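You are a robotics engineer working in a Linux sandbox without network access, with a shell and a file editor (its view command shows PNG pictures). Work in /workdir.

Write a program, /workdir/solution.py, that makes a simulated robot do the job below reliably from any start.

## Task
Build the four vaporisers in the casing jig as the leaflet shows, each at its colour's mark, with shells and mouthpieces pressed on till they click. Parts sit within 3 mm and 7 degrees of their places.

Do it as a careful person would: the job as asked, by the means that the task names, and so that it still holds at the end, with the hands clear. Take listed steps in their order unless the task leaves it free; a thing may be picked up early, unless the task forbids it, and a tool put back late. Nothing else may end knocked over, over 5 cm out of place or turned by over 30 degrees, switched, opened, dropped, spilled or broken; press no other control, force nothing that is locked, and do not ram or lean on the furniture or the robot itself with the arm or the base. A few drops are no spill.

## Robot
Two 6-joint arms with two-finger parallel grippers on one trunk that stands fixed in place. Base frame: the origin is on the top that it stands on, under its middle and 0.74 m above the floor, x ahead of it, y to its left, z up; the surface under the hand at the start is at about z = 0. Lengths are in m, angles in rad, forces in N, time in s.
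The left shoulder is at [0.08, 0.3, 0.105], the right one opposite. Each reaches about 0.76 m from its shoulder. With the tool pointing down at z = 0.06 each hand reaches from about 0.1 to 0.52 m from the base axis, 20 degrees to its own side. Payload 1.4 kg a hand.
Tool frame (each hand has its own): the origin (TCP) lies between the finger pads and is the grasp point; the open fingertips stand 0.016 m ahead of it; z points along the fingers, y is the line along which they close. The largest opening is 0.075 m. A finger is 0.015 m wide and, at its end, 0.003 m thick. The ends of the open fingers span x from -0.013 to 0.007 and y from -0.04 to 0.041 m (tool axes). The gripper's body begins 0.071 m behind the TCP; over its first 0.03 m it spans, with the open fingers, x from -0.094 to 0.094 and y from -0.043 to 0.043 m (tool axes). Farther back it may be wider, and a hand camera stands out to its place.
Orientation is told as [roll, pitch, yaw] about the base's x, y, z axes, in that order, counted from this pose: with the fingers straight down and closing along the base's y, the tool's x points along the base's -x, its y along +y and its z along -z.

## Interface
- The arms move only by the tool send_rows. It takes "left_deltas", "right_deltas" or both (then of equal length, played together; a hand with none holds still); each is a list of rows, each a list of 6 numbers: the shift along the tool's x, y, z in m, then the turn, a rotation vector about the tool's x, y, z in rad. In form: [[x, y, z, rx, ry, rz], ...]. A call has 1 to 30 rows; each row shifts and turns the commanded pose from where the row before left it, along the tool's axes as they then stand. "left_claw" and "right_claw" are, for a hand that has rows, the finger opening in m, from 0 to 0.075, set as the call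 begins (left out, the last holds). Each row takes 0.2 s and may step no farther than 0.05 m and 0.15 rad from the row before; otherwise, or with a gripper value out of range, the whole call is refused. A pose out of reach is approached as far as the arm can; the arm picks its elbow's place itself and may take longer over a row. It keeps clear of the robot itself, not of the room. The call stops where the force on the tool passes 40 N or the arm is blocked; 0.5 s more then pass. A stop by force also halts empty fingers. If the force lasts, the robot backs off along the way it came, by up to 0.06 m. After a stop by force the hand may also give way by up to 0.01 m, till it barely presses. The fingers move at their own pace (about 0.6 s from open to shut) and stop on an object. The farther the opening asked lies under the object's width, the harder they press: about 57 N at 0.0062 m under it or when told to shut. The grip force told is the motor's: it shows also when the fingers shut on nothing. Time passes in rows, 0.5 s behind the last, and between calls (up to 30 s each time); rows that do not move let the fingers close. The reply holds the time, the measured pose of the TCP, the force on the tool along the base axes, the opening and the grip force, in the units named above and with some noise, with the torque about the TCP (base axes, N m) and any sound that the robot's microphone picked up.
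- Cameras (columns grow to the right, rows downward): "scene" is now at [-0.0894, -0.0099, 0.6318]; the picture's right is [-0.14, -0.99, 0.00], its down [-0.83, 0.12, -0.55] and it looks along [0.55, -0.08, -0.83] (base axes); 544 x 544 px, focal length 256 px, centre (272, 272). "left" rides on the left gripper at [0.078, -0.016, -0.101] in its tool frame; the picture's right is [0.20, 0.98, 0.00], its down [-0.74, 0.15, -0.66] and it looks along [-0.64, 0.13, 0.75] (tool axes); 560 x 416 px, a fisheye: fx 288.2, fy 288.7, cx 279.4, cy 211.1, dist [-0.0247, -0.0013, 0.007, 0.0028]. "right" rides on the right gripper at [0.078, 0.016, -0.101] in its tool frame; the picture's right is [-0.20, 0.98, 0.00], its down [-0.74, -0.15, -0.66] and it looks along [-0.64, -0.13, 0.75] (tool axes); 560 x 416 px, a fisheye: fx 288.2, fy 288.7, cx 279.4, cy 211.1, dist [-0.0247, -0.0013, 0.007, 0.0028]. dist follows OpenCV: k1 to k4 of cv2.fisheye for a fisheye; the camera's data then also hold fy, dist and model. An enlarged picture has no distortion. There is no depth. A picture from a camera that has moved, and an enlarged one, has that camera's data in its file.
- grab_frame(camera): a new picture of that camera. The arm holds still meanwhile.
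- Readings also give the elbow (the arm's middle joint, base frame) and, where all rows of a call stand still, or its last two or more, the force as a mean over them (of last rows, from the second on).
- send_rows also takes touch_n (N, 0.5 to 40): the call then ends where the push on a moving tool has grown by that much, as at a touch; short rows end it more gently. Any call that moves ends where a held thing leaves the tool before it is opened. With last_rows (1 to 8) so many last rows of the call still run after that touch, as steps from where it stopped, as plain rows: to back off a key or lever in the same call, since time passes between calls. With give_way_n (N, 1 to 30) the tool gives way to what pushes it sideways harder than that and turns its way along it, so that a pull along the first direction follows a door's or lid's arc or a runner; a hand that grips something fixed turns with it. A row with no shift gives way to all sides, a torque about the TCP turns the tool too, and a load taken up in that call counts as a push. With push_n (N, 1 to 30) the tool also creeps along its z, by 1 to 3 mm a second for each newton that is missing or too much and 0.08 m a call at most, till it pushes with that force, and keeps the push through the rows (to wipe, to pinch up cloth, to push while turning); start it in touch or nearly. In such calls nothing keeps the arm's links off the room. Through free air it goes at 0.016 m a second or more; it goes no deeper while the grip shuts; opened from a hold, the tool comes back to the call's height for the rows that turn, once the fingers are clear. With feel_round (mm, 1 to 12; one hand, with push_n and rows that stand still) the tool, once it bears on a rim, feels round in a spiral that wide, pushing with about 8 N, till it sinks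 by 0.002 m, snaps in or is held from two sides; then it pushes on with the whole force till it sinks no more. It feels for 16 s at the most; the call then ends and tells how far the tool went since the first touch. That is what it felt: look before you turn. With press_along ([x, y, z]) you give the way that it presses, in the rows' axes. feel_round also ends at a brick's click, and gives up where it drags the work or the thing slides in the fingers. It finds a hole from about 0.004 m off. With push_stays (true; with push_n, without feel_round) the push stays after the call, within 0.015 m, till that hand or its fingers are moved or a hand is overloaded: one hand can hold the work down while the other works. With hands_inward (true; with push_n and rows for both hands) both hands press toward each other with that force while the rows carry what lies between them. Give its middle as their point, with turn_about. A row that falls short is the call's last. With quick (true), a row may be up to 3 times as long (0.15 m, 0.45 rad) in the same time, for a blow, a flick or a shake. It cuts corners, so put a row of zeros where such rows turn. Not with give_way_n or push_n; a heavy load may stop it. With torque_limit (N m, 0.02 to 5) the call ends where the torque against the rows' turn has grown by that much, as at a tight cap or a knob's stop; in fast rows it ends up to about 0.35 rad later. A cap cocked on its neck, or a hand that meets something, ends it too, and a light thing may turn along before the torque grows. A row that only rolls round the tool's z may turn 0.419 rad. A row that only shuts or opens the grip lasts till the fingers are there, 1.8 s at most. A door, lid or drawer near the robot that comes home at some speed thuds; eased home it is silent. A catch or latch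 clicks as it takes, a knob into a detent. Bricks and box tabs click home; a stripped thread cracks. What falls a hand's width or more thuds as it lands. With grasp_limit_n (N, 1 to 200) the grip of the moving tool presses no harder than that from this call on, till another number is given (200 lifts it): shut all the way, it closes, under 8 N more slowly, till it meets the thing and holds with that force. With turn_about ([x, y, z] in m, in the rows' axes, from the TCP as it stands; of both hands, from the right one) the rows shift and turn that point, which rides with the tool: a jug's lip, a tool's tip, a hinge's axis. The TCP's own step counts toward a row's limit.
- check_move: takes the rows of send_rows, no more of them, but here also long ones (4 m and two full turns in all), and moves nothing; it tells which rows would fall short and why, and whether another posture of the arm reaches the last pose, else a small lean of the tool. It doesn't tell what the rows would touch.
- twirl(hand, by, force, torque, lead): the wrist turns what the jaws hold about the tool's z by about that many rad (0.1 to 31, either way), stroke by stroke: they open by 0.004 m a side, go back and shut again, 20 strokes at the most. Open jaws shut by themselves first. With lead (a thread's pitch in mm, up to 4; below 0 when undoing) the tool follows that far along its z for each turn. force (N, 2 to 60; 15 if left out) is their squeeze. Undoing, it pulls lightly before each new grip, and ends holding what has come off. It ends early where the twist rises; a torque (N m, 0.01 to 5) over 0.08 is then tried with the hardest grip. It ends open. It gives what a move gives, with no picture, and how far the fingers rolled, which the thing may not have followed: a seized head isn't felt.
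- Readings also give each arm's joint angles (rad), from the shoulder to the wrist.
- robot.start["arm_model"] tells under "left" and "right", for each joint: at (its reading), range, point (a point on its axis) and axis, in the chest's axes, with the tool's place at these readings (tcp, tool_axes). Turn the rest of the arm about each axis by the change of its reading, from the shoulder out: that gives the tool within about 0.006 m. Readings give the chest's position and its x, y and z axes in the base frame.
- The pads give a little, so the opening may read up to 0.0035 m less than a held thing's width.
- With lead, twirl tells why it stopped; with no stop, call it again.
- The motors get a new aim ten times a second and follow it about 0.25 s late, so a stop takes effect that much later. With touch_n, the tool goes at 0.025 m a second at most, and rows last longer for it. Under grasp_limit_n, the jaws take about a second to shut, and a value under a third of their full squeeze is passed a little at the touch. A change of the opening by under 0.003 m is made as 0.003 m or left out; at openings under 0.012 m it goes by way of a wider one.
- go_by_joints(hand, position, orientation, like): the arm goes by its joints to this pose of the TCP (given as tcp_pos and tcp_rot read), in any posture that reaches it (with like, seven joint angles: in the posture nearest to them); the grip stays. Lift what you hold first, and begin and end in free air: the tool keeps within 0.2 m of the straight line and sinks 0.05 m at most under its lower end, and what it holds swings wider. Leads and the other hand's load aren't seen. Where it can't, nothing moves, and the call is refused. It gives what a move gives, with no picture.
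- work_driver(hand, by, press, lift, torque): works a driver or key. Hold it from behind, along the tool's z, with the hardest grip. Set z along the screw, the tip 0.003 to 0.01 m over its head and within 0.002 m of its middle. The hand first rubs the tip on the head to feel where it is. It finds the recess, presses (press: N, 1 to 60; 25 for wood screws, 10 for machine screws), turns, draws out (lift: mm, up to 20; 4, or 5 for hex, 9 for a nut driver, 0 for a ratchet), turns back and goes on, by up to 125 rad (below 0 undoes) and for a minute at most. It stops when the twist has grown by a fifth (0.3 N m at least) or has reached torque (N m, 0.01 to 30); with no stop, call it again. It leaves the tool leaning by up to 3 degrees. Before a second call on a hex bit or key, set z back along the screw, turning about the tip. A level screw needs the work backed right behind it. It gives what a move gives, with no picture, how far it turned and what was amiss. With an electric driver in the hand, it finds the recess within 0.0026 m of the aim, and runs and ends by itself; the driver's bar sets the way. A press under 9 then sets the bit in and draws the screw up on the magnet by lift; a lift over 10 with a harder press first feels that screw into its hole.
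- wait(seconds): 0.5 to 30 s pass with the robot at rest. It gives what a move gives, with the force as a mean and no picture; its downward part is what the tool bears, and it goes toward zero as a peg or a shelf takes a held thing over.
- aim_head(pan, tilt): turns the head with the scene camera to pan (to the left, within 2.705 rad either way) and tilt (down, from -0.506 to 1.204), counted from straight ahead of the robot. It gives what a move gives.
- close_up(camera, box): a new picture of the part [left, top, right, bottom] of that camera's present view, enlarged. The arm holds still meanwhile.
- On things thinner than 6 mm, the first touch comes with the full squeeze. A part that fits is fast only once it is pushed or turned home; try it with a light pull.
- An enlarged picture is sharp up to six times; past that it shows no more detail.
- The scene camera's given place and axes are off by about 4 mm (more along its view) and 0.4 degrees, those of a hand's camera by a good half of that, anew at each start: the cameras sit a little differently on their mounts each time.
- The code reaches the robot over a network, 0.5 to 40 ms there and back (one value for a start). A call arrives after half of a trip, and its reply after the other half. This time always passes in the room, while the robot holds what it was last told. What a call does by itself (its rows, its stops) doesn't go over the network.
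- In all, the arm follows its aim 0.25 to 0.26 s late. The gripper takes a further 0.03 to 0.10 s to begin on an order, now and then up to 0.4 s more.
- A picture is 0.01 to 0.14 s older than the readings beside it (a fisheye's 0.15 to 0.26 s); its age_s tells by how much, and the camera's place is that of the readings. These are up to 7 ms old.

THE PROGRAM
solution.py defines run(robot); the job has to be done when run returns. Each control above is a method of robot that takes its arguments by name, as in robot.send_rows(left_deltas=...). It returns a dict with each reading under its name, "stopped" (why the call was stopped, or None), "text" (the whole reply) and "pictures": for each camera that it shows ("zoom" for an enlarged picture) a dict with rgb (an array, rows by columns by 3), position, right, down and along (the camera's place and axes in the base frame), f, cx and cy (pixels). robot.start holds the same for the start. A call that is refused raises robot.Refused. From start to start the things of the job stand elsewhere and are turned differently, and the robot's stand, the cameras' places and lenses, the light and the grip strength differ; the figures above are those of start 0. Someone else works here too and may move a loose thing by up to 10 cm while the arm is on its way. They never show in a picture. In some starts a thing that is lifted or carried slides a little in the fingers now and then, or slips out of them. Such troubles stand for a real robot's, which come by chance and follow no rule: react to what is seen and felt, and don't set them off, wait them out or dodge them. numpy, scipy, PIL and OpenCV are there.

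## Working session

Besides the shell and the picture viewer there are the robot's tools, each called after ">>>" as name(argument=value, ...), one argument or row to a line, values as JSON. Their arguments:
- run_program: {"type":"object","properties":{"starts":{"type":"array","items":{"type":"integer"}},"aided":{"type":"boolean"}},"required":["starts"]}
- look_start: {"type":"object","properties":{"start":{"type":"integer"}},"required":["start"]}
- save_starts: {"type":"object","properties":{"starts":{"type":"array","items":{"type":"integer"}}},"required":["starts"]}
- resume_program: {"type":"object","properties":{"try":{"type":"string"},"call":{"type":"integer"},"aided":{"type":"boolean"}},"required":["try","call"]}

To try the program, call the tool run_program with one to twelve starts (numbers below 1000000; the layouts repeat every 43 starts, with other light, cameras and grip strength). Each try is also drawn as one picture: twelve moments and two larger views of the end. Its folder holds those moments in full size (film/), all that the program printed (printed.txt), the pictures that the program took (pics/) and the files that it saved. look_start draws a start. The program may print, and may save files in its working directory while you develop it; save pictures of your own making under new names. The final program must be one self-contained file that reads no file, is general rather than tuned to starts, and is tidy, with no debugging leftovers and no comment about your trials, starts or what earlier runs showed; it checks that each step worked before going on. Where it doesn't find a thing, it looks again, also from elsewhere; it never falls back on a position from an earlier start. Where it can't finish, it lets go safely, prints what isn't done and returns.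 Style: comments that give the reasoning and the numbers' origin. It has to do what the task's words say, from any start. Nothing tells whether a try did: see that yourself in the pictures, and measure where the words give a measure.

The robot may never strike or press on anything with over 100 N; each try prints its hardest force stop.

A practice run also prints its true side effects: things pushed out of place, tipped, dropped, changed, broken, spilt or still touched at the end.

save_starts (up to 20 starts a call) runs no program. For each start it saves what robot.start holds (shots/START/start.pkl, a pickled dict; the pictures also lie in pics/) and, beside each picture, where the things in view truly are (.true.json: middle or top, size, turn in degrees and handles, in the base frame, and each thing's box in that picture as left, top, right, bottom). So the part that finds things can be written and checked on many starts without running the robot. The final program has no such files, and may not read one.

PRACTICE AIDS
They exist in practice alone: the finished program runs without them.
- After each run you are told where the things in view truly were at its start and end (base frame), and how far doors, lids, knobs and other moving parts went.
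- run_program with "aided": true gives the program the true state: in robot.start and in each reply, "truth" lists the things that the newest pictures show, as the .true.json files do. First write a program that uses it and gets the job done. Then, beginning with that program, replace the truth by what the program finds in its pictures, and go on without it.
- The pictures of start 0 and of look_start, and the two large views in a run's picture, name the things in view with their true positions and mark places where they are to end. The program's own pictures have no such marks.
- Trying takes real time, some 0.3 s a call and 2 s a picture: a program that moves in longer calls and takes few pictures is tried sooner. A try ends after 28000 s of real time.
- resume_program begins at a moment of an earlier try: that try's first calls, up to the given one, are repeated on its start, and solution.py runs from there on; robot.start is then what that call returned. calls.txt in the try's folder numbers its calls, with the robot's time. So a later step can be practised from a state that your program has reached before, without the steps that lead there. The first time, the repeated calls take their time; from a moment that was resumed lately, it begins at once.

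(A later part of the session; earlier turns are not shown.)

>>> run_program(
  starts=[23,54,43,44,45,47,48,50],
)

```text
start 23: the program ran to its end; ended at 1327 s after 1035 calls; force stops 0; side effects: none; picture: runs/031_start23/film.png
truly, at the start (base frame, m): red end cap middle [0.226, 0.164, 0.009], turned 52.0 degrees; padded core middle [0.434, 0.17, 0.04], turned -180.0 degrees; yellow end cap middle [0.198, 0.226, 0.009], turned 147.0 degrees; padded core middle [0.3, -0.255, 0.04], turned 77.0 degrees; top seal middle [0.183, -0.195, 0.007], turned -87.0 degrees; blue end cap middle [0.33, 0.213, 0.009], turned -2.0 degrees; padded core middle [0.441, -0.048, 0.04], turned 100.0 degrees; top seal middle [0.118, 0.006, 0.007], turned 160.0 degrees; purple end cap middle [0.305, -0.064, 0.009], turned -62.0 degrees; padded core middle [0.213, -0.421, 0.04], turned -148.0 degrees; top seal middle [0.433, -0.23, 0.007], turned 9.0 degrees; red shell middle [0.425, 0.096, 0.012], turned 58.0 degrees; red mouthpiece middle [0.361, -0.246, 0.01], turned -147.0 degrees; yellow shell middle [0.388, 0.223, 0.037], turned -68.0 degrees; yellow mouthpiece middle [0.475, -0.311, 0.01], turned -118.0 degrees; blue shell middle [0.305, 0.009, 0.012], turned -172.0 degrees
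truly, at the end (base frame, m): red end cap middle [0.253, 0.033, 0.015], turned -91.0 degrees; padded core middle [0.253, -0.091, 0.049], turned -89.0 degrees; yellow end cap middle [0.253, -0.029, 0.015], turned 90.0 degrees; padded core middle [0.253, -0.029, 0.049], turned -90.0 degrees; top seal middle [0.253, -0.091, 0.087], turned -91.0 degrees; padded core middle [0.253, -0.154, 0.049], turned -91.0 degrees; top seal middle [0.253, -0.029, 0.087], turned -90.0 degrees; purple end cap middle [0.253, -0.153, 0.015], turned 89.0 degrees; top seal middle [0.253, 0.033, 0.087], turned 89.0 degrees; red shell middle [0.253, 0.033, 0.053], turned 89.0 degrees; red mouthpiece middle [0.253, 0.033, 0.1], turned 89.0 degrees; yellow shell middle [0.253, -0.029, 0.053], turned -90.0 degrees; yellow mouthpiece middle [0.253, -0.029, 0.1], turned 90.0 degrees; blue shell middle [0.253, -0.091, 0.053], turned -90.0 degrees; blue mouthpiece middle [0.253, -0.091, 0.1], turned 90.0 degrees; purple shell middle [0.253, -0.153, 0.053], turned -91.0 degrees
Looking again: the blue shell is not where it was seen.
Looking again: the purple mouthpiece slipped out of the right hand.
All four vaporisers are built.

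start 54: the program ran to its end; ended at 1726 s after 1239 calls; force stops 0; side effects: none; picture: runs/031_start54/film.png
truly, at the start (base frame, m): red end cap middle [0.153, 0.065, 0.009], turned -164.0 degrees; padded core middle [0.31, 0.252, 0.04], turned -91.0 degrees; top seal middle [0.097, 0.062, 0.007], turned 79.0 degrees; yellow end cap middle [0.432, -0.008, 0.009], turned 30.0 degrees; padded core middle [0.378, -0.279, 0.04], turned -88.0 degrees; top seal middle [0.286, -0.407, 0.007], turned -67.0 degrees; blue end cap middle [0.001, 0.212, 0.009], turned -103.0 degrees; padded core middle [0.104, -0.149, 0.04], turned -117.0 degrees; top seal middle [0.133, 0.002, 0.007], turned -163.0 degrees; purple end cap middle [0.182, -0.085, 0.009], turned 51.0 degrees; padded core middle [0.18, -0.233, 0.04], turned 6.0 degrees; top seal middle [0.114, -0.05, 0.007], turned 136.0 degrees; red shell middle [0.395, 0.18, 0.012], turned -26.0 degrees; red mouthpiece middle [0.435, -0.221, 0.01], turned 114.0 degrees; yellow shell middle [0.199, 0.195, 0.012], turned -5.0 degrees; yellow mouthpiece middle [0.327, -0.211, 0.01], turned 55.0 degrees
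truly, at the end (base frame, m): red end cap middle [0.253, 0.083, 0.015], turned 90.0 degrees; top seal middle [0.254, 0.083, 0.087], turned 91.0 degrees; padded core middle [0.253, 0.02, 0.049], turned -89.0 degrees; top seal middle [0.253, -0.041, 0.087], turned 89.0 degrees; blue end cap middle [0.253, -0.041, 0.015], turned 89.0 degrees; padded core middle [0.253, -0.041, 0.049], turned -91.0 degrees; top seal middle [0.253, 0.021, 0.087], turned 91.0 degrees; purple end cap middle [0.253, -0.103, 0.015], turned 90.0 degrees; padded core middle [0.253, -0.104, 0.049], turned -90.0 degrees; top seal middle [0.253, -0.103, 0.087], turned 88.0 degrees; red shell middle [0.253, 0.083, 0.053], turned -89.0 degrees; red mouthpiece middle [0.253, 0.083, 0.1], turned -90.0 degrees; yellow shell middle [0.253, 0.021, 0.053], turned 91.0 degrees; yellow mouthpiece middle [0.253, 0.021, 0.1], turned 91.0 degrees; blue shell middle [0.253, -0.041, 0.053], turned 89.0 degrees; blue mouthpiece middle [0.253, -0.041, 0.1], turned -91.0 degrees
Looking again: the blue end cap is not where it was seen.
Looking again: the purple shell slipped out of the right hand.
Looking again: the purple shell slipped out of the right hand.
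Looking again: the purple mouthpiece slipped out of the right hand.
All four vaporisers are built.

start 43: the program ran to its end; ended at 1249 s after 972 calls; force stops 0; side effects: none; picture: runs/031_start43/film.png
truly, at the start (base frame, m): red end cap middle [0.228, 0.257, 0.009], turned -19.0 degrees; padded core middle [0.332, 0.035, 0.028], turned -4.0 degrees; top seal middle [0.137, 0.041, 0.007], turned 33.0 degrees; yellow end cap middle [0.429, 0.241, 0.009], turned -80.0 degrees; padded core middle [0.496, -0.335, 0.04], turned 162.0 degrees; top seal middle [0.155, -0.162, 0.007], turned -119.0 degrees; blue end cap middle [0.142, -0.107, 0.009], turned -76.0 degrees; top seal middle [0.435, -0.059, 0.007], turned 117.0 degrees; purple end cap middle [0.085, -0.011, 0.009], turned 29.0 degrees; padded core middle [0.072, -0.095, 0.04], turned -180.0 degrees; top seal middle [0.153, -0.255, 0.007], turned 76.0 degrees; red shell middle [0.366, 0.114, 0.012], turned -145.0 degrees; red mouthpiece middle [0.375, -0.23, 0.01], turned 26.0 degrees; yellow shell middle [0.195, 0.197, 0.037], turned -115.0 degrees; yellow mouthpiece middle [0.33, -0.293, 0.01], turned -97.0 degrees; blue shell middle [0.195, 0.12, 0.012], turned -9.0 degrees
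truly, at the end (base frame, m): red end cap middle [0.253, 0.033, 0.015], turned -90.0 degrees; padded core middle [0.253, -0.153, 0.049], turned -91.0 degrees; top seal middle [0.253, 0.033, 0.087], turned 91.0 degrees; padded core middle [0.253, 0.033, 0.049], turned -90.0 degrees; top seal middle [0.253, -0.029, 0.087], turned -90.0 degrees; blue end cap middle [0.253, -0.091, 0.015], turned -90.0 degrees; top seal middle [0.253, -0.092, 0.087], turned 89.0 degrees; purple end cap middle [0.253, -0.153, 0.015], turned -91.0 degrees; padded core middle [0.253, -0.029, 0.049], turned -90.0 degrees; top seal middle [0.253, -0.153, 0.087], turned 88.0 degrees; red shell middle [0.253, 0.033, 0.053], turned 90.0 degrees; red mouthpiece middle [0.253, 0.033, 0.1], turned -89.0 degrees; yellow shell middle [0.253, -0.029, 0.053], turned -90.0 degrees; yellow mouthpiece middle [0.253, -0.029, 0.1], turned 90.0 degrees; blue shell middle [0.253, -0.091, 0.053], turned -90.0 degrees; blue mouthpiece middle [0.253, -0.091, 0.1], turned -90.0 degrees
All four vaporisers are built.

start 44: the program ran to its end; ended at 1368 s after 1092 calls; force stops 0; side effects: none; picture: runs/031_start44/film.png
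truly, at the start (base frame, m): red end cap middle [0.127, 0.029, 0.009], turned 62.0 degrees; padded core middle [0.384, 0.042, 0.028], turned -2.0 degrees; top seal middle [0.195, -0.313, 0.007], turned 148.0 degrees; yellow end cap middle [0.156, 0.184, 0.009], turned 72.0 degrees; padded core middle [0.399, 0.148, 0.04], turned -153.0 degrees; top seal middle [0.186, -0.061, 0.007], turned 150.0 degrees; blue end cap middle [0.157, 0.293, 0.009], turned -152.0 degrees; padded core middle [0.191, -0.017, 0.04], turned 10.0 degrees; top seal middle [0.173, -0.214, 0.007], turned -124.0 degrees; purple end cap middle [0.454, 0.17, 0.009], turned 128.0 degrees; padded core middle [0.456, -0.188, 0.04], turned -118.0 degrees; top seal middle [0.127, -0.069, 0.007], turned -155.0 degrees; red shell middle [0.476, -0.039, 0.012], turned 4.0 degrees; red mouthpiece middle [0.473, -0.131, 0.01], turned 96.0 degrees; yellow shell middle [0.393, 0.275, 0.012], turned -42.0 degrees; yellow mouthpiece middle [0.405, -0.362, 0.01], turned -108.0 degrees
truly, at the end (base frame, m): red end cap middle [0.303, 0.083, 0.015], turned 91.0 degrees; padded core middle [0.303, -0.104, 0.049], turned -88.0 degrees; yellow end cap middle [0.303, 0.021, 0.015], turned 90.0 degrees; top seal middle [0.303, 0.082, 0.087], turned 92.0 degrees; blue end cap middle [0.303, -0.041, 0.015], turned 90.0 degrees; padded core middle [0.303, 0.082, 0.049], turned -89.0 degrees; purple end cap middle [0.303, -0.103, 0.015], turned 92.0 degrees; padded core middle [0.303, 0.021, 0.049], turned -89.0 degrees; top seal middle [0.303, 0.021, 0.087], turned -88.0 degrees; red shell middle [0.303, 0.083, 0.053], turned -89.0 degrees; red mouthpiece middle [0.303, 0.083, 0.1], turned -88.0 degrees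; yellow shell middle [0.303, 0.021, 0.053], turned -89.0 degrees; yellow mouthpiece middle [0.303, 0.021, 0.1], turned -88.0 degrees; blue shell middle [0.303, -0.041, 0.053], turned -89.0 degrees; blue mouthpiece middle [0.303, -0.041, 0.1], turned 91.0 degrees; purple shell middle [0.303, -0.103, 0.053], turned -87.0 degrees
Looking again: the yellow end cap slipped out of the left hand.
Looking again: the purple mouthpiece is not where it was seen.
Looking again: the purple mouthpiece slipped out of the right hand.
All four vaporisers are built.

start 45: the program ran to its end; ended at 1460 s after 1129 calls; force stops 0; side effects: none; picture: runs/031_start45/film.png
truly, at the start (base frame, m): red end cap middle [0.435, 0.343, 0.009], turned -72.0 degrees; padded core middle [0.222, 0.175, 0.04], turned -59.0 degrees; top seal middle [0.357, 0.058, 0.007], turned 40.0 degrees; yellow end cap middle [0.174, 0.008, 0.009], turned -172.0 degrees; padded core middle [0.368, -0.003, 0.04], turned -170.0 degrees; top seal middle [0.401, -0.339, 0.007], turned 2.0 degrees; blue end cap middle [0.354, 0.126, 0.009], turned 145.0 degrees; padded core middle [0.435, 0.224, 0.04], turned -36.0 degrees; top seal middle [0.112, -0.008, 0.007], turned -121.0 degrees; purple end cap middle [0.206, 0.089, 0.009], turned 119.0 degrees; padded core middle [0.263, 0.085, 0.046], turned 105.0 degrees; top seal middle [0.15, -0.272, 0.007], turned -105.0 degrees; red shell middle [0.476, 0.147, 0.037], turned -116.0 degrees; red mouthpiece middle [0.413, -0.15, 0.01], turned 117.0 degrees; yellow shell middle [0.185, 0.252, 0.012], turned -143.0 degrees; yellow mouthpiece middle [0.322, -0.195, 0.01], turned -74.0 degrees
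truly, at the end (base frame, m): padded core middle [0.303, 0.009, 0.049], turned -89.0 degrees; top seal middle [0.303, 0.133, 0.087], turned -88.0 degrees; yellow end cap middle [0.303, 0.071, 0.015], turned -90.0 degrees; padded core middle [0.303, 0.071, 0.049], turned -90.0 degrees; blue end cap middle [0.303, 0.009, 0.015], turned 91.0 degrees; padded core middle [0.303, 0.133, 0.049], turned -88.0 degrees; top seal middle [0.303, 0.071, 0.087], turned -90.0 degrees; purple end cap middle [0.303, -0.053, 0.015], turned 90.0 degrees; padded core middle [0.303, -0.054, 0.049], turned -90.0 degrees; red shell middle [0.303, 0.133, 0.053], turned -88.0 degrees; red mouthpiece middle [0.303, 0.133, 0.1], turned -88.0 degrees; yellow shell middle [0.303, 0.071, 0.053], turned -90.0 degrees; yellow mouthpiece middle [0.303, 0.071, 0.1], turned -89.0 degrees; blue shell middle [0.303, 0.009, 0.053], turned -89.0 degrees; blue mouthpiece middle [0.303, 0.009, 0.1], turned -89.0 degrees; purple shell middle [0.303, -0.053, 0.053], turned -90.0 degrees
Looking again: the yellow shell slipped out of the left hand.
Looking again: the yellow shell slipped out of the left hand.
Looking again: the blue mouthpiece slipped out of the right hand.
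All four vaporisers are built.

start 47: the program ran to its end; ended at 1516 s after 1187 calls; force stops 0; side effects: none; picture: runs/031_start47/film.png
truly, at the start (base frame, m): red end cap middle [0.144, -0.04, 0.009], turned 178.0 degrees; padded core middle [0.477, 0.023, 0.04], turned -37.0 degrees; top seal middle [0.321, -0.357, 0.007], turned -53.0 degrees; yellow end cap middle [0.16, -0.132, 0.009], turned 17.0 degrees; padded core middle [0.125, 0.008, 0.04], turned -31.0 degrees; top seal middle [0.525, -0.291, 0.007], turned 86.0 degrees; blue end cap middle [0.205, 0.002, 0.009], turned -55.0 degrees; padded core middle [0.278, -0.191, 0.04], turned -155.0 degrees; top seal middle [0.483, -0.085, 0.007], turned -55.0 degrees; purple end cap middle [0.192, 0.361, 0.009], turned 137.0 degrees; padded core middle [0.471, -0.208, 0.04], turned -46.0 degrees; top seal middle [0.296, -0.236, 0.007], turned 176.0 degrees; red shell middle [0.475, 0.101, 0.012], turned -93.0 degrees; red mouthpiece middle [0.384, -0.179, 0.01], turned 82.0 degrees; yellow shell middle [0.266, 0.211, 0.012], turned -80.0 degrees; yellow mouthpiece middle [0.477, -0.328, 0.01], turned 71.0 degrees
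truly, at the end (base frame, m): red end cap middle [0.303, 0.083, 0.015], turned 90.0 degrees; yellow end cap middle [0.303, 0.021, 0.015], turned 91.0 degrees; padded core middle [0.303, 0.084, 0.049], turned -90.0 degrees; top seal middle [0.303, -0.041, 0.087], turned 88.0 degrees; blue end cap middle [0.303, -0.041, 0.015], turned -91.0 degrees; padded core middle [0.303, -0.041, 0.049], turned -91.0 degrees; top seal middle [0.304, -0.103, 0.087], turned -91.0 degrees; purple end cap middle [0.303, -0.103, 0.015], turned 90.0 degrees; padded core middle [0.303, -0.103, 0.049], turned -90.0 degrees; red shell middle [0.303, 0.083, 0.053], turned -90.0 degrees; red mouthpiece middle [0.303, 0.083, 0.1], turned -90.0 degrees; yellow shell middle [0.303, 0.021, 0.053], turned -89.0 degrees; yellow mouthpiece middle [0.303, 0.021, 0.1], turned -88.0 degrees; blue shell middle [0.303, -0.041, 0.053], turned 89.0 degrees; blue mouthpiece middle [0.303, -0.041, 0.1], turned -91.0 degrees; purple shell middle [0.303, -0.103, 0.053], turned -91.0 degrees
Looking again: the blue shell does not go home.
Looking again: the red shell slipped out of the left hand.
All four vaporisers are built.

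start 48: the program ran to its end; ended at 1220 s after 974 calls; force stops 0; side effects: none; picture: runs/031_start48/film.png
truly, at the start (base frame, m): red end cap middle [0.087, 0.09, 0.009], turned 35.0 degrees; padded core middle [0.269, -0.09, 0.046], turned 172.0 degrees; top seal middle [0.364, -0.206, 0.007], turned 87.0 degrees; yellow end cap middle [0.47, 0.121, 0.009], turned 6.0 degrees; padded core middle [0.409, 0.0, 0.04], turned 135.0 degrees; top seal middle [0.111, -0.414, 0.007], turned 158.0 degrees; blue end cap middle [0.114, -0.089, 0.009], turned 120.0 degrees; padded core middle [0.158, -0.222, 0.009], turned 94.0 degrees; top seal middle [0.299, -0.545, 0.007], turned -32.0 degrees; purple end cap middle [0.201, -0.11, 0.009], turned -99.0 degrees; padded core middle [0.37, -0.278, 0.04], turned 91.0 degrees; top seal middle [0.205, -0.396, 0.007], turned -8.0 degrees; red shell middle [0.475, -0.088, 0.012], turned 39.0 degrees; red mouthpiece middle [0.477, -0.396, 0.01], turned -54.0 degrees; yellow shell middle [0.32, 0.026, 0.012], turned -17.0 degrees; yellow mouthpiece middle [0.399, -0.567, 0.01], turned 113.0 degrees
truly, at the end (base frame, m): padded core middle [0.303, -0.117, 0.049], turned -94.0 degrees; top seal middle [0.303, -0.241, 0.087], turned 86.0 degrees; yellow end cap middle [0.303, -0.179, 0.015], turned -90.0 degrees; padded core middle [0.303, -0.241, 0.049], turned -91.0 degrees; top seal middle [0.303, -0.302, 0.087], turned 89.0 degrees; blue end cap middle [0.303, -0.241, 0.015], turned 90.0 degrees; padded core middle [0.303, -0.302, 0.049], turned -90.0 degrees; top seal middle [0.303, -0.118, 0.087], turned 86.0 degrees; purple end cap middle [0.303, -0.303, 0.015], turned -90.0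 degrees; padded core middle [0.303, -0.179, 0.049], turned -90.0 degrees; top seal middle [0.303, -0.179, 0.087], turned 90.0 degrees; red shell middle [0.303, -0.117, 0.053], turned 88.0 degrees; red mouthpiece middle [0.303, -0.117, 0.1], turned -92.0 degrees; yellow shell middle [0.303, -0.179, 0.053], turned -90.0 degrees; yellow mouthpiece middle [0.303, -0.179, 0.1], turned -91.0 degrees; blue shell middle [0.303, -0.241, 0.053], turned -91.0 degrees
Looking again: the core does not sit in the fingers as it should.
All four vaporisers are built.

start 50: the program ran to its end; ended at 1336 s after 1062 calls; force stops 0; side effects: none; picture: runs/031_start50/film.png
truly, at the start (base frame, m): red end cap middle [0.209, 0.17, 0.009], turned -178.0 degrees; padded core middle [0.196, 0.115, 0.04], turned -57.0 degrees; top seal middle [0.116, -0.16, 0.007], turned 177.0 degrees; yellow end cap middle [0.288, 0.408, 0.009], turned 44.0 degrees; padded core middle [0.214, 0.076, 0.009], turned 89.0 degrees; top seal middle [0.419, -0.077, 0.007], turned -116.0 degrees; blue end cap middle [0.167, 0.293, 0.009], turned 78.0 degrees; padded core middle [0.17, -0.088, 0.04], turned -169.0 degrees; top seal middle [0.196, -0.148, 0.007], turned 83.0 degrees; purple end cap middle [0.186, -0.016, 0.009], turned 45.0 degrees; padded core middle [0.182, 0.043, 0.04], turned 3.0 degrees; top seal middle [0.433, -0.136, 0.007], turned 173.0 degrees; red shell middle [0.423, 0.267, 0.012], turned -84.0 degrees; red mouthpiece middle [0.467, -0.086, 0.01], turned -62.0 degrees; yellow shell middle [0.373, 0.371, 0.012], turned -178.0 degrees; yellow mouthpiece middle [0.425, -0.203, 0.015], turned -85.0 degrees
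truly, at the end (base frame, m): red end cap middle [0.303, 0.183, 0.015], turned -89.0 degrees; padded core middle [0.304, 0.121, 0.049], turned -90.0 degrees; top seal middle [0.304, 0.121, 0.087], turned 91.0 degrees; padded core middle [0.303, -0.003, 0.049], turned -91.0 degrees; top seal middle [0.303, -0.003, 0.087], turned -91.0 degrees; padded core middle [0.303, 0.059, 0.049], turned -91.0 degrees; top seal middle [0.303, 0.183, 0.087], turned 91.0 degrees; purple end cap middle [0.303, -0.003, 0.015], turned 90.0 degrees; padded core middle [0.303, 0.184, 0.049], turned -90.0 degrees; top seal middle [0.303, 0.059, 0.087], turned -91.0 degrees; red shell middle [0.303, 0.183, 0.053], turned -89.0 degrees; red mouthpiece middle [0.303, 0.183, 0.1], turned -88.0 degrees; yellow shell middle [0.303, 0.121, 0.053], turned -90.0 degrees; yellow mouthpiece middle [0.303, 0.121, 0.1], turned -89.0 degrees; blue shell middle [0.303, 0.059, 0.053], turned -91.0 degrees; blue mouthpiece middle [0.303, 0.059, 0.1], turned -91.0 degrees
Looking again: the red end cap slipped out of the left hand.
Looking again: the red end cap is not seen in its place.
Looking again: the purple shell slipped out of the right hand.
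All four vaporisers are built.
```

```bash
cd /workdir; for s in 23 54 43 44 45 47 48 50; do echo $s $(grep " CK " runs/031_start$s/dev.txt | sed -n '1p;$p' | awk '{print $(NF-1)}' | xargs) $(tail -n 1 runs/031_start$s/dev.txt | cut -c1-10); done; n=$(grep -n "does not go home" runs/031_start47/dev.txt | cut -d: -f1); sed -n "$((n-62)),$((n+30))p" runs/031_start47/dev.txt | grep -vE "   jig \(|rack|leaflet|lid |jig sup" | cut -c1-170
```

```text
23 323 502 1326 2004
54 320 706 1726 2693
43 321 479 1249 1971
44 333 568 1367 2070
45 320 566 1460 2187
47 319 524 1515 2279
48 295 463 1220 1806
50 321 701 1336 2046
 454  690       sink 8.0 (0.7 0.1 -7.5)mm (0.1 -0.1 0.3)deg [-0.7  0.6  0.2]
 455  691       sink 10.0 (0.9 -0.1 -9.2)mm (0.1 -0.2 0.3)deg [ 1.3 -0.3  1.9]
 456  692       sink 12.0 (0.7 0.0 -10.0)mm (0.1 -0.2 0.3)deg [ 1.2 -1.   6.5]
 456  692    lowered True lip 7.4 (-0.1 0.9 -0.6)mm (0.2 0.1 0.3)deg [ 1.2 -1.   6.5]
 457  694       press (0.1 -0.1 -1.2)mm (0.0 0.0 0.0)deg [ 0.2 -0.7  8.5] []
 458  695       press (-0.0 0.1 -2.0)mm (0.0 0.0 0.0)deg [ 1.4  0.2 13.2] []
 459  697       press (0.1 0.5 -2.3)mm (0.0 0.0 0.0)deg [-0.7  0.1 13.6] []
 460  698    ! heard: snap
 460  698       press (-0.8 0.4 -3.9)mm (0.0 0.0 0.0)deg [ 0.6 -0.2 19.6] ['snap']
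 464  703    #79 built sup 0.99 n 306 sup 0.90 n 287
 464  703    built (-0.2 0.5 -1.2)mm (-0.2 0.5 0.5)deg mark 0.00 []
 464  703    CK 388 built yellow shell 427 MB
 464  710 MOVE blue shell right cost 2.8 width 38 height 60 lean 48 via tilt 0 at [190. -65.]
 479  719    band 0.00 0.69
 479  719    #80 blue shell sup 0.94 n 283
 479  719    sharp 0.86 surprise 1.4 (-1.4 2.5 -1.4)mm (0.1 -0.3 -0.1)deg
 483  722    closing (-0.3 0.9 -0.4)mm (-0.1 0.0 -0.2)deg [0.8 1.7 2.1]
 484  724    width 36.7 of 38.0 58.8 [-0.21 -0.66  0.42]
 486  728    still 0.79 0.61 71 moved 0.91 0.76 87 (-1.7 -11.0 2.9)mm (9.1 -1.5 -1.0)deg
 486  728    in hand (-0.4 0.2 -0.9)mm (0.4 -0.4 -0.8)deg step (-0.4 0.2 -0.9)mm (0.4 -0.4 -0.8)deg sharp 0.61
 486  728    #81 held sup 0.79 n 232
 486  730    carry 25 rows, top 222
 493  739    still 0.57 0.45 45 moved 0.91 0.73 75 (-2.6 -12.8 4.7)mm (10.6 -2.6 -1.5)deg
 493  739    in hand (-1.7 0.4 -2.0)mm (0.1 -2.2 -0.8)deg step (-1.4 0.1 -1.1)mm (-0.3 -1.8 0.0)deg sharp 0.45
 493  739    #82 held sup 0.57 n 234
 493  739    CK 403 over place blue shell 427 MB
 496  742       sink 2.0 (0.3 -0.6 -0.8)mm (0.0 -0.0 -0.1)deg [-0.1  0.   0.9]
 497  743       sink 3.5 (-0.4 -1.1 -2.7)mm (0.0 -0.0 -0.0)deg [-0.8  0.7  0.7]
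 498  744       sink 5.0 (-0.3 -0.6 -4.8)mm (-0.0 -0.1 0.1)deg [0.  0.4 1.6]
 499  745       sink 6.5 (-0.5 -0.1 -4.9)mm (0.3 0.1 0.1)deg [ 0.4 -2.2  4.3]
 502  750    band 0.00 0.14
 502  750    #83 blue shell sup 0.89 n 283
 502  750    sharp 0.78 surprise 1.2 (-0.7 -0.1 -0.9)mm (0.0 0.2 -0.4)deg
 502  765 MOVE blue shell right cost 0.6 width 24 height 48 lean 12 final
 518  778    band 0.00 0.48
 518  778    #84 blue shell sup 0.94 n 298
 518  778    sharp 0.79 surprise 1.5 (1.4 0.5 -0.1)mm (0.1 0.2 -0.1)deg
 521  780    closing (0.2 0.3 -0.8)mm (-0.0 -0.2 0.2)deg [0.8 2.1 0.2]
 522  780    width 22.8 of 24.0 58.9 [0.31 0.49 0.13]
 523  784    in hand (-1.0 0.1 -0.5)mm (-0.3 0.0 0.1)deg step (-1.0 0.1 -0.5)mm (-0.3 0.0 0.1)deg sharp 0.78
 523  784    #85 held sup 0.92 n 260
 523  784    carry 10 rows, top 205
 526  788    CK 423 hover blue shell 427 MB
 526  790    in hand (-1.1 -0.5 -0.3)mm (0.4 0.2 3.1)deg step (-0.2 -0.6 0.2)mm (0.7 0.1 3.1)deg sharp 0.57
 526  790    base (0.1 0.2 0.7)mm (-0.1 -0.0 0.2)deg
 526  790    base (0.2 0.2 0.1)mm (-0.1 0.0 -0.3)deg
 526  790    #86 aim sup 0.99 n 375 sup 0.82 n 276 sup 0.68 n 152 sup 0.81 n 103
 529  794    in hand (-1.0 -0.3 -0.3)mm (0.2 0.2 3.0)deg step (-0.1 -0.4 0.2)mm (0.5 0.2 2.9)deg sharp 0.60
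 529  795    base (0.2 0.3 0.5)mm (-0.1 -0.1 0.1)deg
 529  795    base (0.0 0.1 -0.1)mm (-0.1 0.0 -0.0)deg
 529  795    #87 aim sup 0.99 n 372 sup 0.81 n 276 sup 0.63 n 87 sup 0.81 n 115
 531  798    peck 0 (-0.0 0.2 65.1)mm (0.1 0.0 0.2)deg [ 0.5 -0.5 -0.3]
 532  799       sink 3.0 (0.0 -0.3 -4.7)mm (0.0 0.0 0.2)deg [1.7 0.6 0.3]
 533  800       sink 4.5 (0.0 -0.2 -4.8)mm (0.0 0.0 0.2)deg [ 0.4 -1.2  0.6]
 534  802       sink 6.0 (-0.4 0.2 -5.6)mm (0.1 -0.1 0.2)deg [0.8 1.5 3.5]
 535  803       sink 8.0 (-0.9 0.6 -6.7)mm (0.1 0.1 0.1)deg [-0.8 -1.6  2.6]
 536  804       sink 9.5 (-0.4 0.5 -6.9)mm (0.0 0.1 -0.0)deg [-0.5 -0.7  4.6]
 536  804    lowered False lip 63.5 (-0.5 -0.5 58.6)mm (-0.1 0.0 -0.0)deg [-0.5 -0.7  4.6]
 537  806    ! stopped in row 3 (right hand): the force on the tool changed by as much as was asked; the commanded pose now lies on the row's line, as far along as the to
 539  809 TROUBLE the blue shell does not go home
 539  812 REPLAN blue shell right cost 2.6 width 24 height 48 lean 12 via tilt 0 at [175.  70.]
 539  815    carry 9 rows, top 207
 545  819    in hand (-1.0 0.0 -0.5)mm (-0.2 0.0 0.1)deg step (0.0 -0.1 -0.0)mm (0.1 -0.0 0.1)deg sharp 0.79
 545  819    #88 held sup 0.93 n 260
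 545  819    CK 439 over place blue shell 427 MB
 548  822       sink 2.0 (-0.4 0.8 -1.7)mm (0.1 -0.1 0.1)deg [0.4 0.  0. ]
 548  823       sink 3.5 (0.1 0.4 -3.3)mm (-0.0 -0.0 -0.1)deg [0.2 1.2 0. ]
 549  824       sink 5.0 (0.1 0.2 -3.9)mm (-0.0 -0.0 -0.1)deg [0.5 2.5 4.4]
 553  828    band 0.00 0.55
 553  828    #89 blue shell sup 0.88 n 298
 553  828    sharp 0.75 surprise 1.0 (-0.3 1.2 -0.6)mm (0.0 0.4 0.1)deg
 565  847    #90 built sup 0.99 n 425 sup 0.71 n 254
 565  847    built (-0.0 0.5 0.4)mm (0.4 -0.4 0.8)deg mark 0.20 []
 565  847    #91 scene; missing []
 565  847    CK 463 stock 427 MB
 565  862 MOVE blue shell right cost 1.0 width 38 height 60 lean 12 final
 583  872    band 0.00 0.83
 583  872    #92 blue shell sup 1.00 n 287
 583  872    sharp 0.85 surprise 1.4 (-1.1 0.4 -0.4)mm (-0.1 -0.3 0.3)deg
 587  875    closing (-0.1 0.5 0.1)mm (-0.2 -0.1 -0.1)deg [-0.7  0.3 -0.6]
 588  876    width 36.6 of 38.0 58.8 [-0.25 -0.56 -0.01]
 590  879    in hand (0.3 -0.1 0.1)mm (-0.1 0.0 -0.1)deg step (0.3 -0.1 0.1)mm (-0.1 0.0 -0.1)deg sharp 0.87
 590  879    #93 held sup 0.98 n 269
 590  880    carry 17 rows, top 240
 594  884    CK 477 hover blue shell 427 MB
```

```bash
cd /workdir && n=$(grep -n "not seen in its place" runs/031_start50/dev.txt | cut -d: -f1); sed -n "$((n-32)),$((n+16))p" runs/031_start50/dev.txt | grep -vE "   jig \(|rack|leaflet|lid |jig sup" | cut -c1-170; echo; n=$(grep -n "does not sit" runs/031_start48/dev.txt | cut -d: -f1); sed -n "$((n-10)),$((n+8))p" runs/031_start48/dev.txt | cut -c1-170
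```

```text
 161  255       sink 4.5 (0.7 0.5 -4.1)mm (-0.1 0.3 0.1)deg [-1.2  0.6  0.2]
 162  256       sink 6.0 (0.8 -0.6 -5.0)mm (-0.3 0.1 0.0)deg [ 1.4 -1.7  2.1]
 163  257       sink 8.0 (0.8 -0.5 -6.5)mm (-0.3 0.2 0.1)deg [-0.1 -0.4  6.2]
 163  257    lowered True lip 5.9 (-0.6 -0.7 1.4)mm (0.2 0.3 0.1)deg [-0.1 -0.4  6.2]
 166  262    #29 built sup 1.00 n 274 sup 0.90 n 190
 166  262    built (0.3 -0.4 -0.2)mm (-0.2 0.6 1.1)deg mark 0.00 []
 166  262    CK 121 built purple end cap 329 MB
 166  264 MOVE red end cap left cost 0.6 width 38 height 8 lean 18 final
 172  269    #30 red end cap sup 0.95 n 203
 172  269    sharp 0.77 surprise 1.4 (0.1 -2.1 -0.5)mm (1.0 0.3 -1.1)deg
 174  271    closing (0.4 -0.3 0.5)mm (0.1 -0.0 -0.1)deg [-0.5  0.8  1. ]
 175  272    width 36.7 of 38.0 50.5 [ 0.1  -0.22  0.54]
 177  275    in hand (-0.8 0.2 -0.7)mm (-0.5 0.1 0.1)deg step (-0.8 0.2 -0.7)mm (-0.5 0.1 0.1)deg sharp 0.82
 177  275    #31 held sup 0.96 n 191
 177  276    carry 13 rows, top 105
 181  280    CK 131 hover red end cap 329 MB
 181  281    in hand (-0.7 0.2 -0.6)mm (-0.6 0.4 0.0)deg step (0.0 0.1 0.0)mm (-0.0 0.2 -0.1)deg sharp 0.79
 181  281    #32 aim sup 0.97 n 318 sup 0.97 n 189
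 182  284    in hand (-0.7 0.2 -0.6)mm (-0.5 0.4 -0.0)deg step (0.0 0.0 -0.0)mm (0.0 0.1 -0.0)deg sharp 0.78
 182  284    #33 aim sup 0.98 n 306 sup 0.95 n 188
 185  288    peck 0 (0.0 -0.8 8.2)mm (-0.3 -0.4 -0.1)deg [ 0.2  0.6 -1.2]
 186  289       sink 3.0 (1.2 -0.1 -1.0)mm (0.3 -0.3 -0.2)deg [ 0.6 -0.1  0. ]
 187  290       sink 4.5 (0.3 -0.2 -3.3)mm (0.3 -0.3 -0.3)deg [0.3 0.3 0.4]
 188  291       sink 6.0 (0.4 0.3 -4.6)mm (0.3 -0.3 -0.2)deg [0.9 0.2 0.4]
 189  292       sink 8.0 (0.9 -0.2 -6.1)mm (0.3 -0.5 -0.2)deg [-0.9  0.4  6.1]
 189  292    lowered True lip 5.9 (-0.1 -1.1 1.9)mm (-0.5 -0.3 -0.2)deg [-0.9  0.4  6.1]
 192  297    #34 built sup 0.95 n 311 sup 0.92 n 176
 192  297    built (-0.4 0.4 -0.4)mm (-1.1 -0.5 0.8)deg mark 0.00 []
 192  297 TROUBLE the red end cap is not seen in its place
 202  312    #35 built sup 1.00 n 278 sup 0.96 n 203
 202  312    built (-0.6 0.0 -0.5)mm (-0.2 0.1 1.2)deg mark 0.00 []
 202  312    #36 scene; missing []
 202  312    CK 161 stock 359 MB
 202  314 MOVE blue end cap left cost 1.2 width 24 height 8 lean 12 final
 207  318    ? left hand would fall short: row 17 (row 17: the arm would meet the robot's body; short by 0.031 m and 0.0 rad; no clear posture reaches the last pose from 
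 207  320 MOVE blue end cap left cost 1.7 width 24 height 8 lean 6 final
 207  322    ? left hand would fall short: row 16, 17 (row 16: the arm would meet the robot's body; short by 0.008 m and 0.035 rad; no clear posture reaches the last pose
 207  329 MOVE blue end cap left cost 2.1 width 24 height 8 lean 18 via tilt 0 at [130. -20.]
 207  332    ? left hand would fall short: row 18 (row 18: the arm would meet the robot's body; short by 0.018 m and 0.0 rad; no clear posture reaches the last pose from 
 207  338 MOVE blue end cap left cost 3.0 width 24 height 8 lean 24 via tilt 0 at [130. -20.]

 383  566    CK 281 built core 391 MB
 383  570 MOVE core right cost 6.4 width 32 height 63 lean 84 via tilt 86 at [ 110. -160.]
 390  577    facing 0.05 -0.28
 390  577    #62 core sup 0.75 n 280
 390  577    sharp 0.53 surprise 1.6 (-0.8 -1.9 -1.7)mm (5.5 -0.6 1.3)deg
 393  579    closing (0.7 0.0 0.0)mm (0.3 0.2 0.1)deg [ 1.6  1.4 12.1]
 394  580    width 31.2 of 31.6 53.0 [ 1.62 -0.54  9.81]
 396  583    still 0.44 0.29 21 moved 0.44 0.28 19 (0.1 0.0 -0.1)mm (0.1 -0.1 0.0)deg
 396  583    in hand (0.5 3.6 0.3)mm (-0.2 0.2 2.7)deg step (0.5 3.6 0.3)mm (-0.2 0.2 2.7)deg sharp 0.29
 396  583    #63 held sup 0.44 n 289
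 396  583 TROUBLE the core does not sit in the fingers as it should
 396  586 REPLAN core right cost 5.5 width 32 height 63 lean 84 via tilt 86 at [ 110. -160.]
 396  589    carry 10 rows, top 136
 402  593    still 0.47 0.30 22 moved 0.46 0.30 21 (-0.1 0.2 -0.2)mm (0.4 0.1 -0.1)deg
 402  593    in hand (0.6 3.5 0.2)mm (-0.3 0.0 2.4)deg step (0.6 3.5 0.2)mm (-0.3 0.0 2.4)deg sharp 0.30
 402  593    #64 held sup 0.47 n 268
 402  593    CK 293 over place core 391 MB
 404  596       sink 2.0 (-0.2 0.4 -1.7)mm (-0.0 0.0 -0.2)deg [-0.5 -0.1  0.3]
 405  597       sink 3.5 (-0.1 -0.0 -3.9)mm (-0.2 0.0 -0.2)deg [-0.4  0.1  1. ]
```

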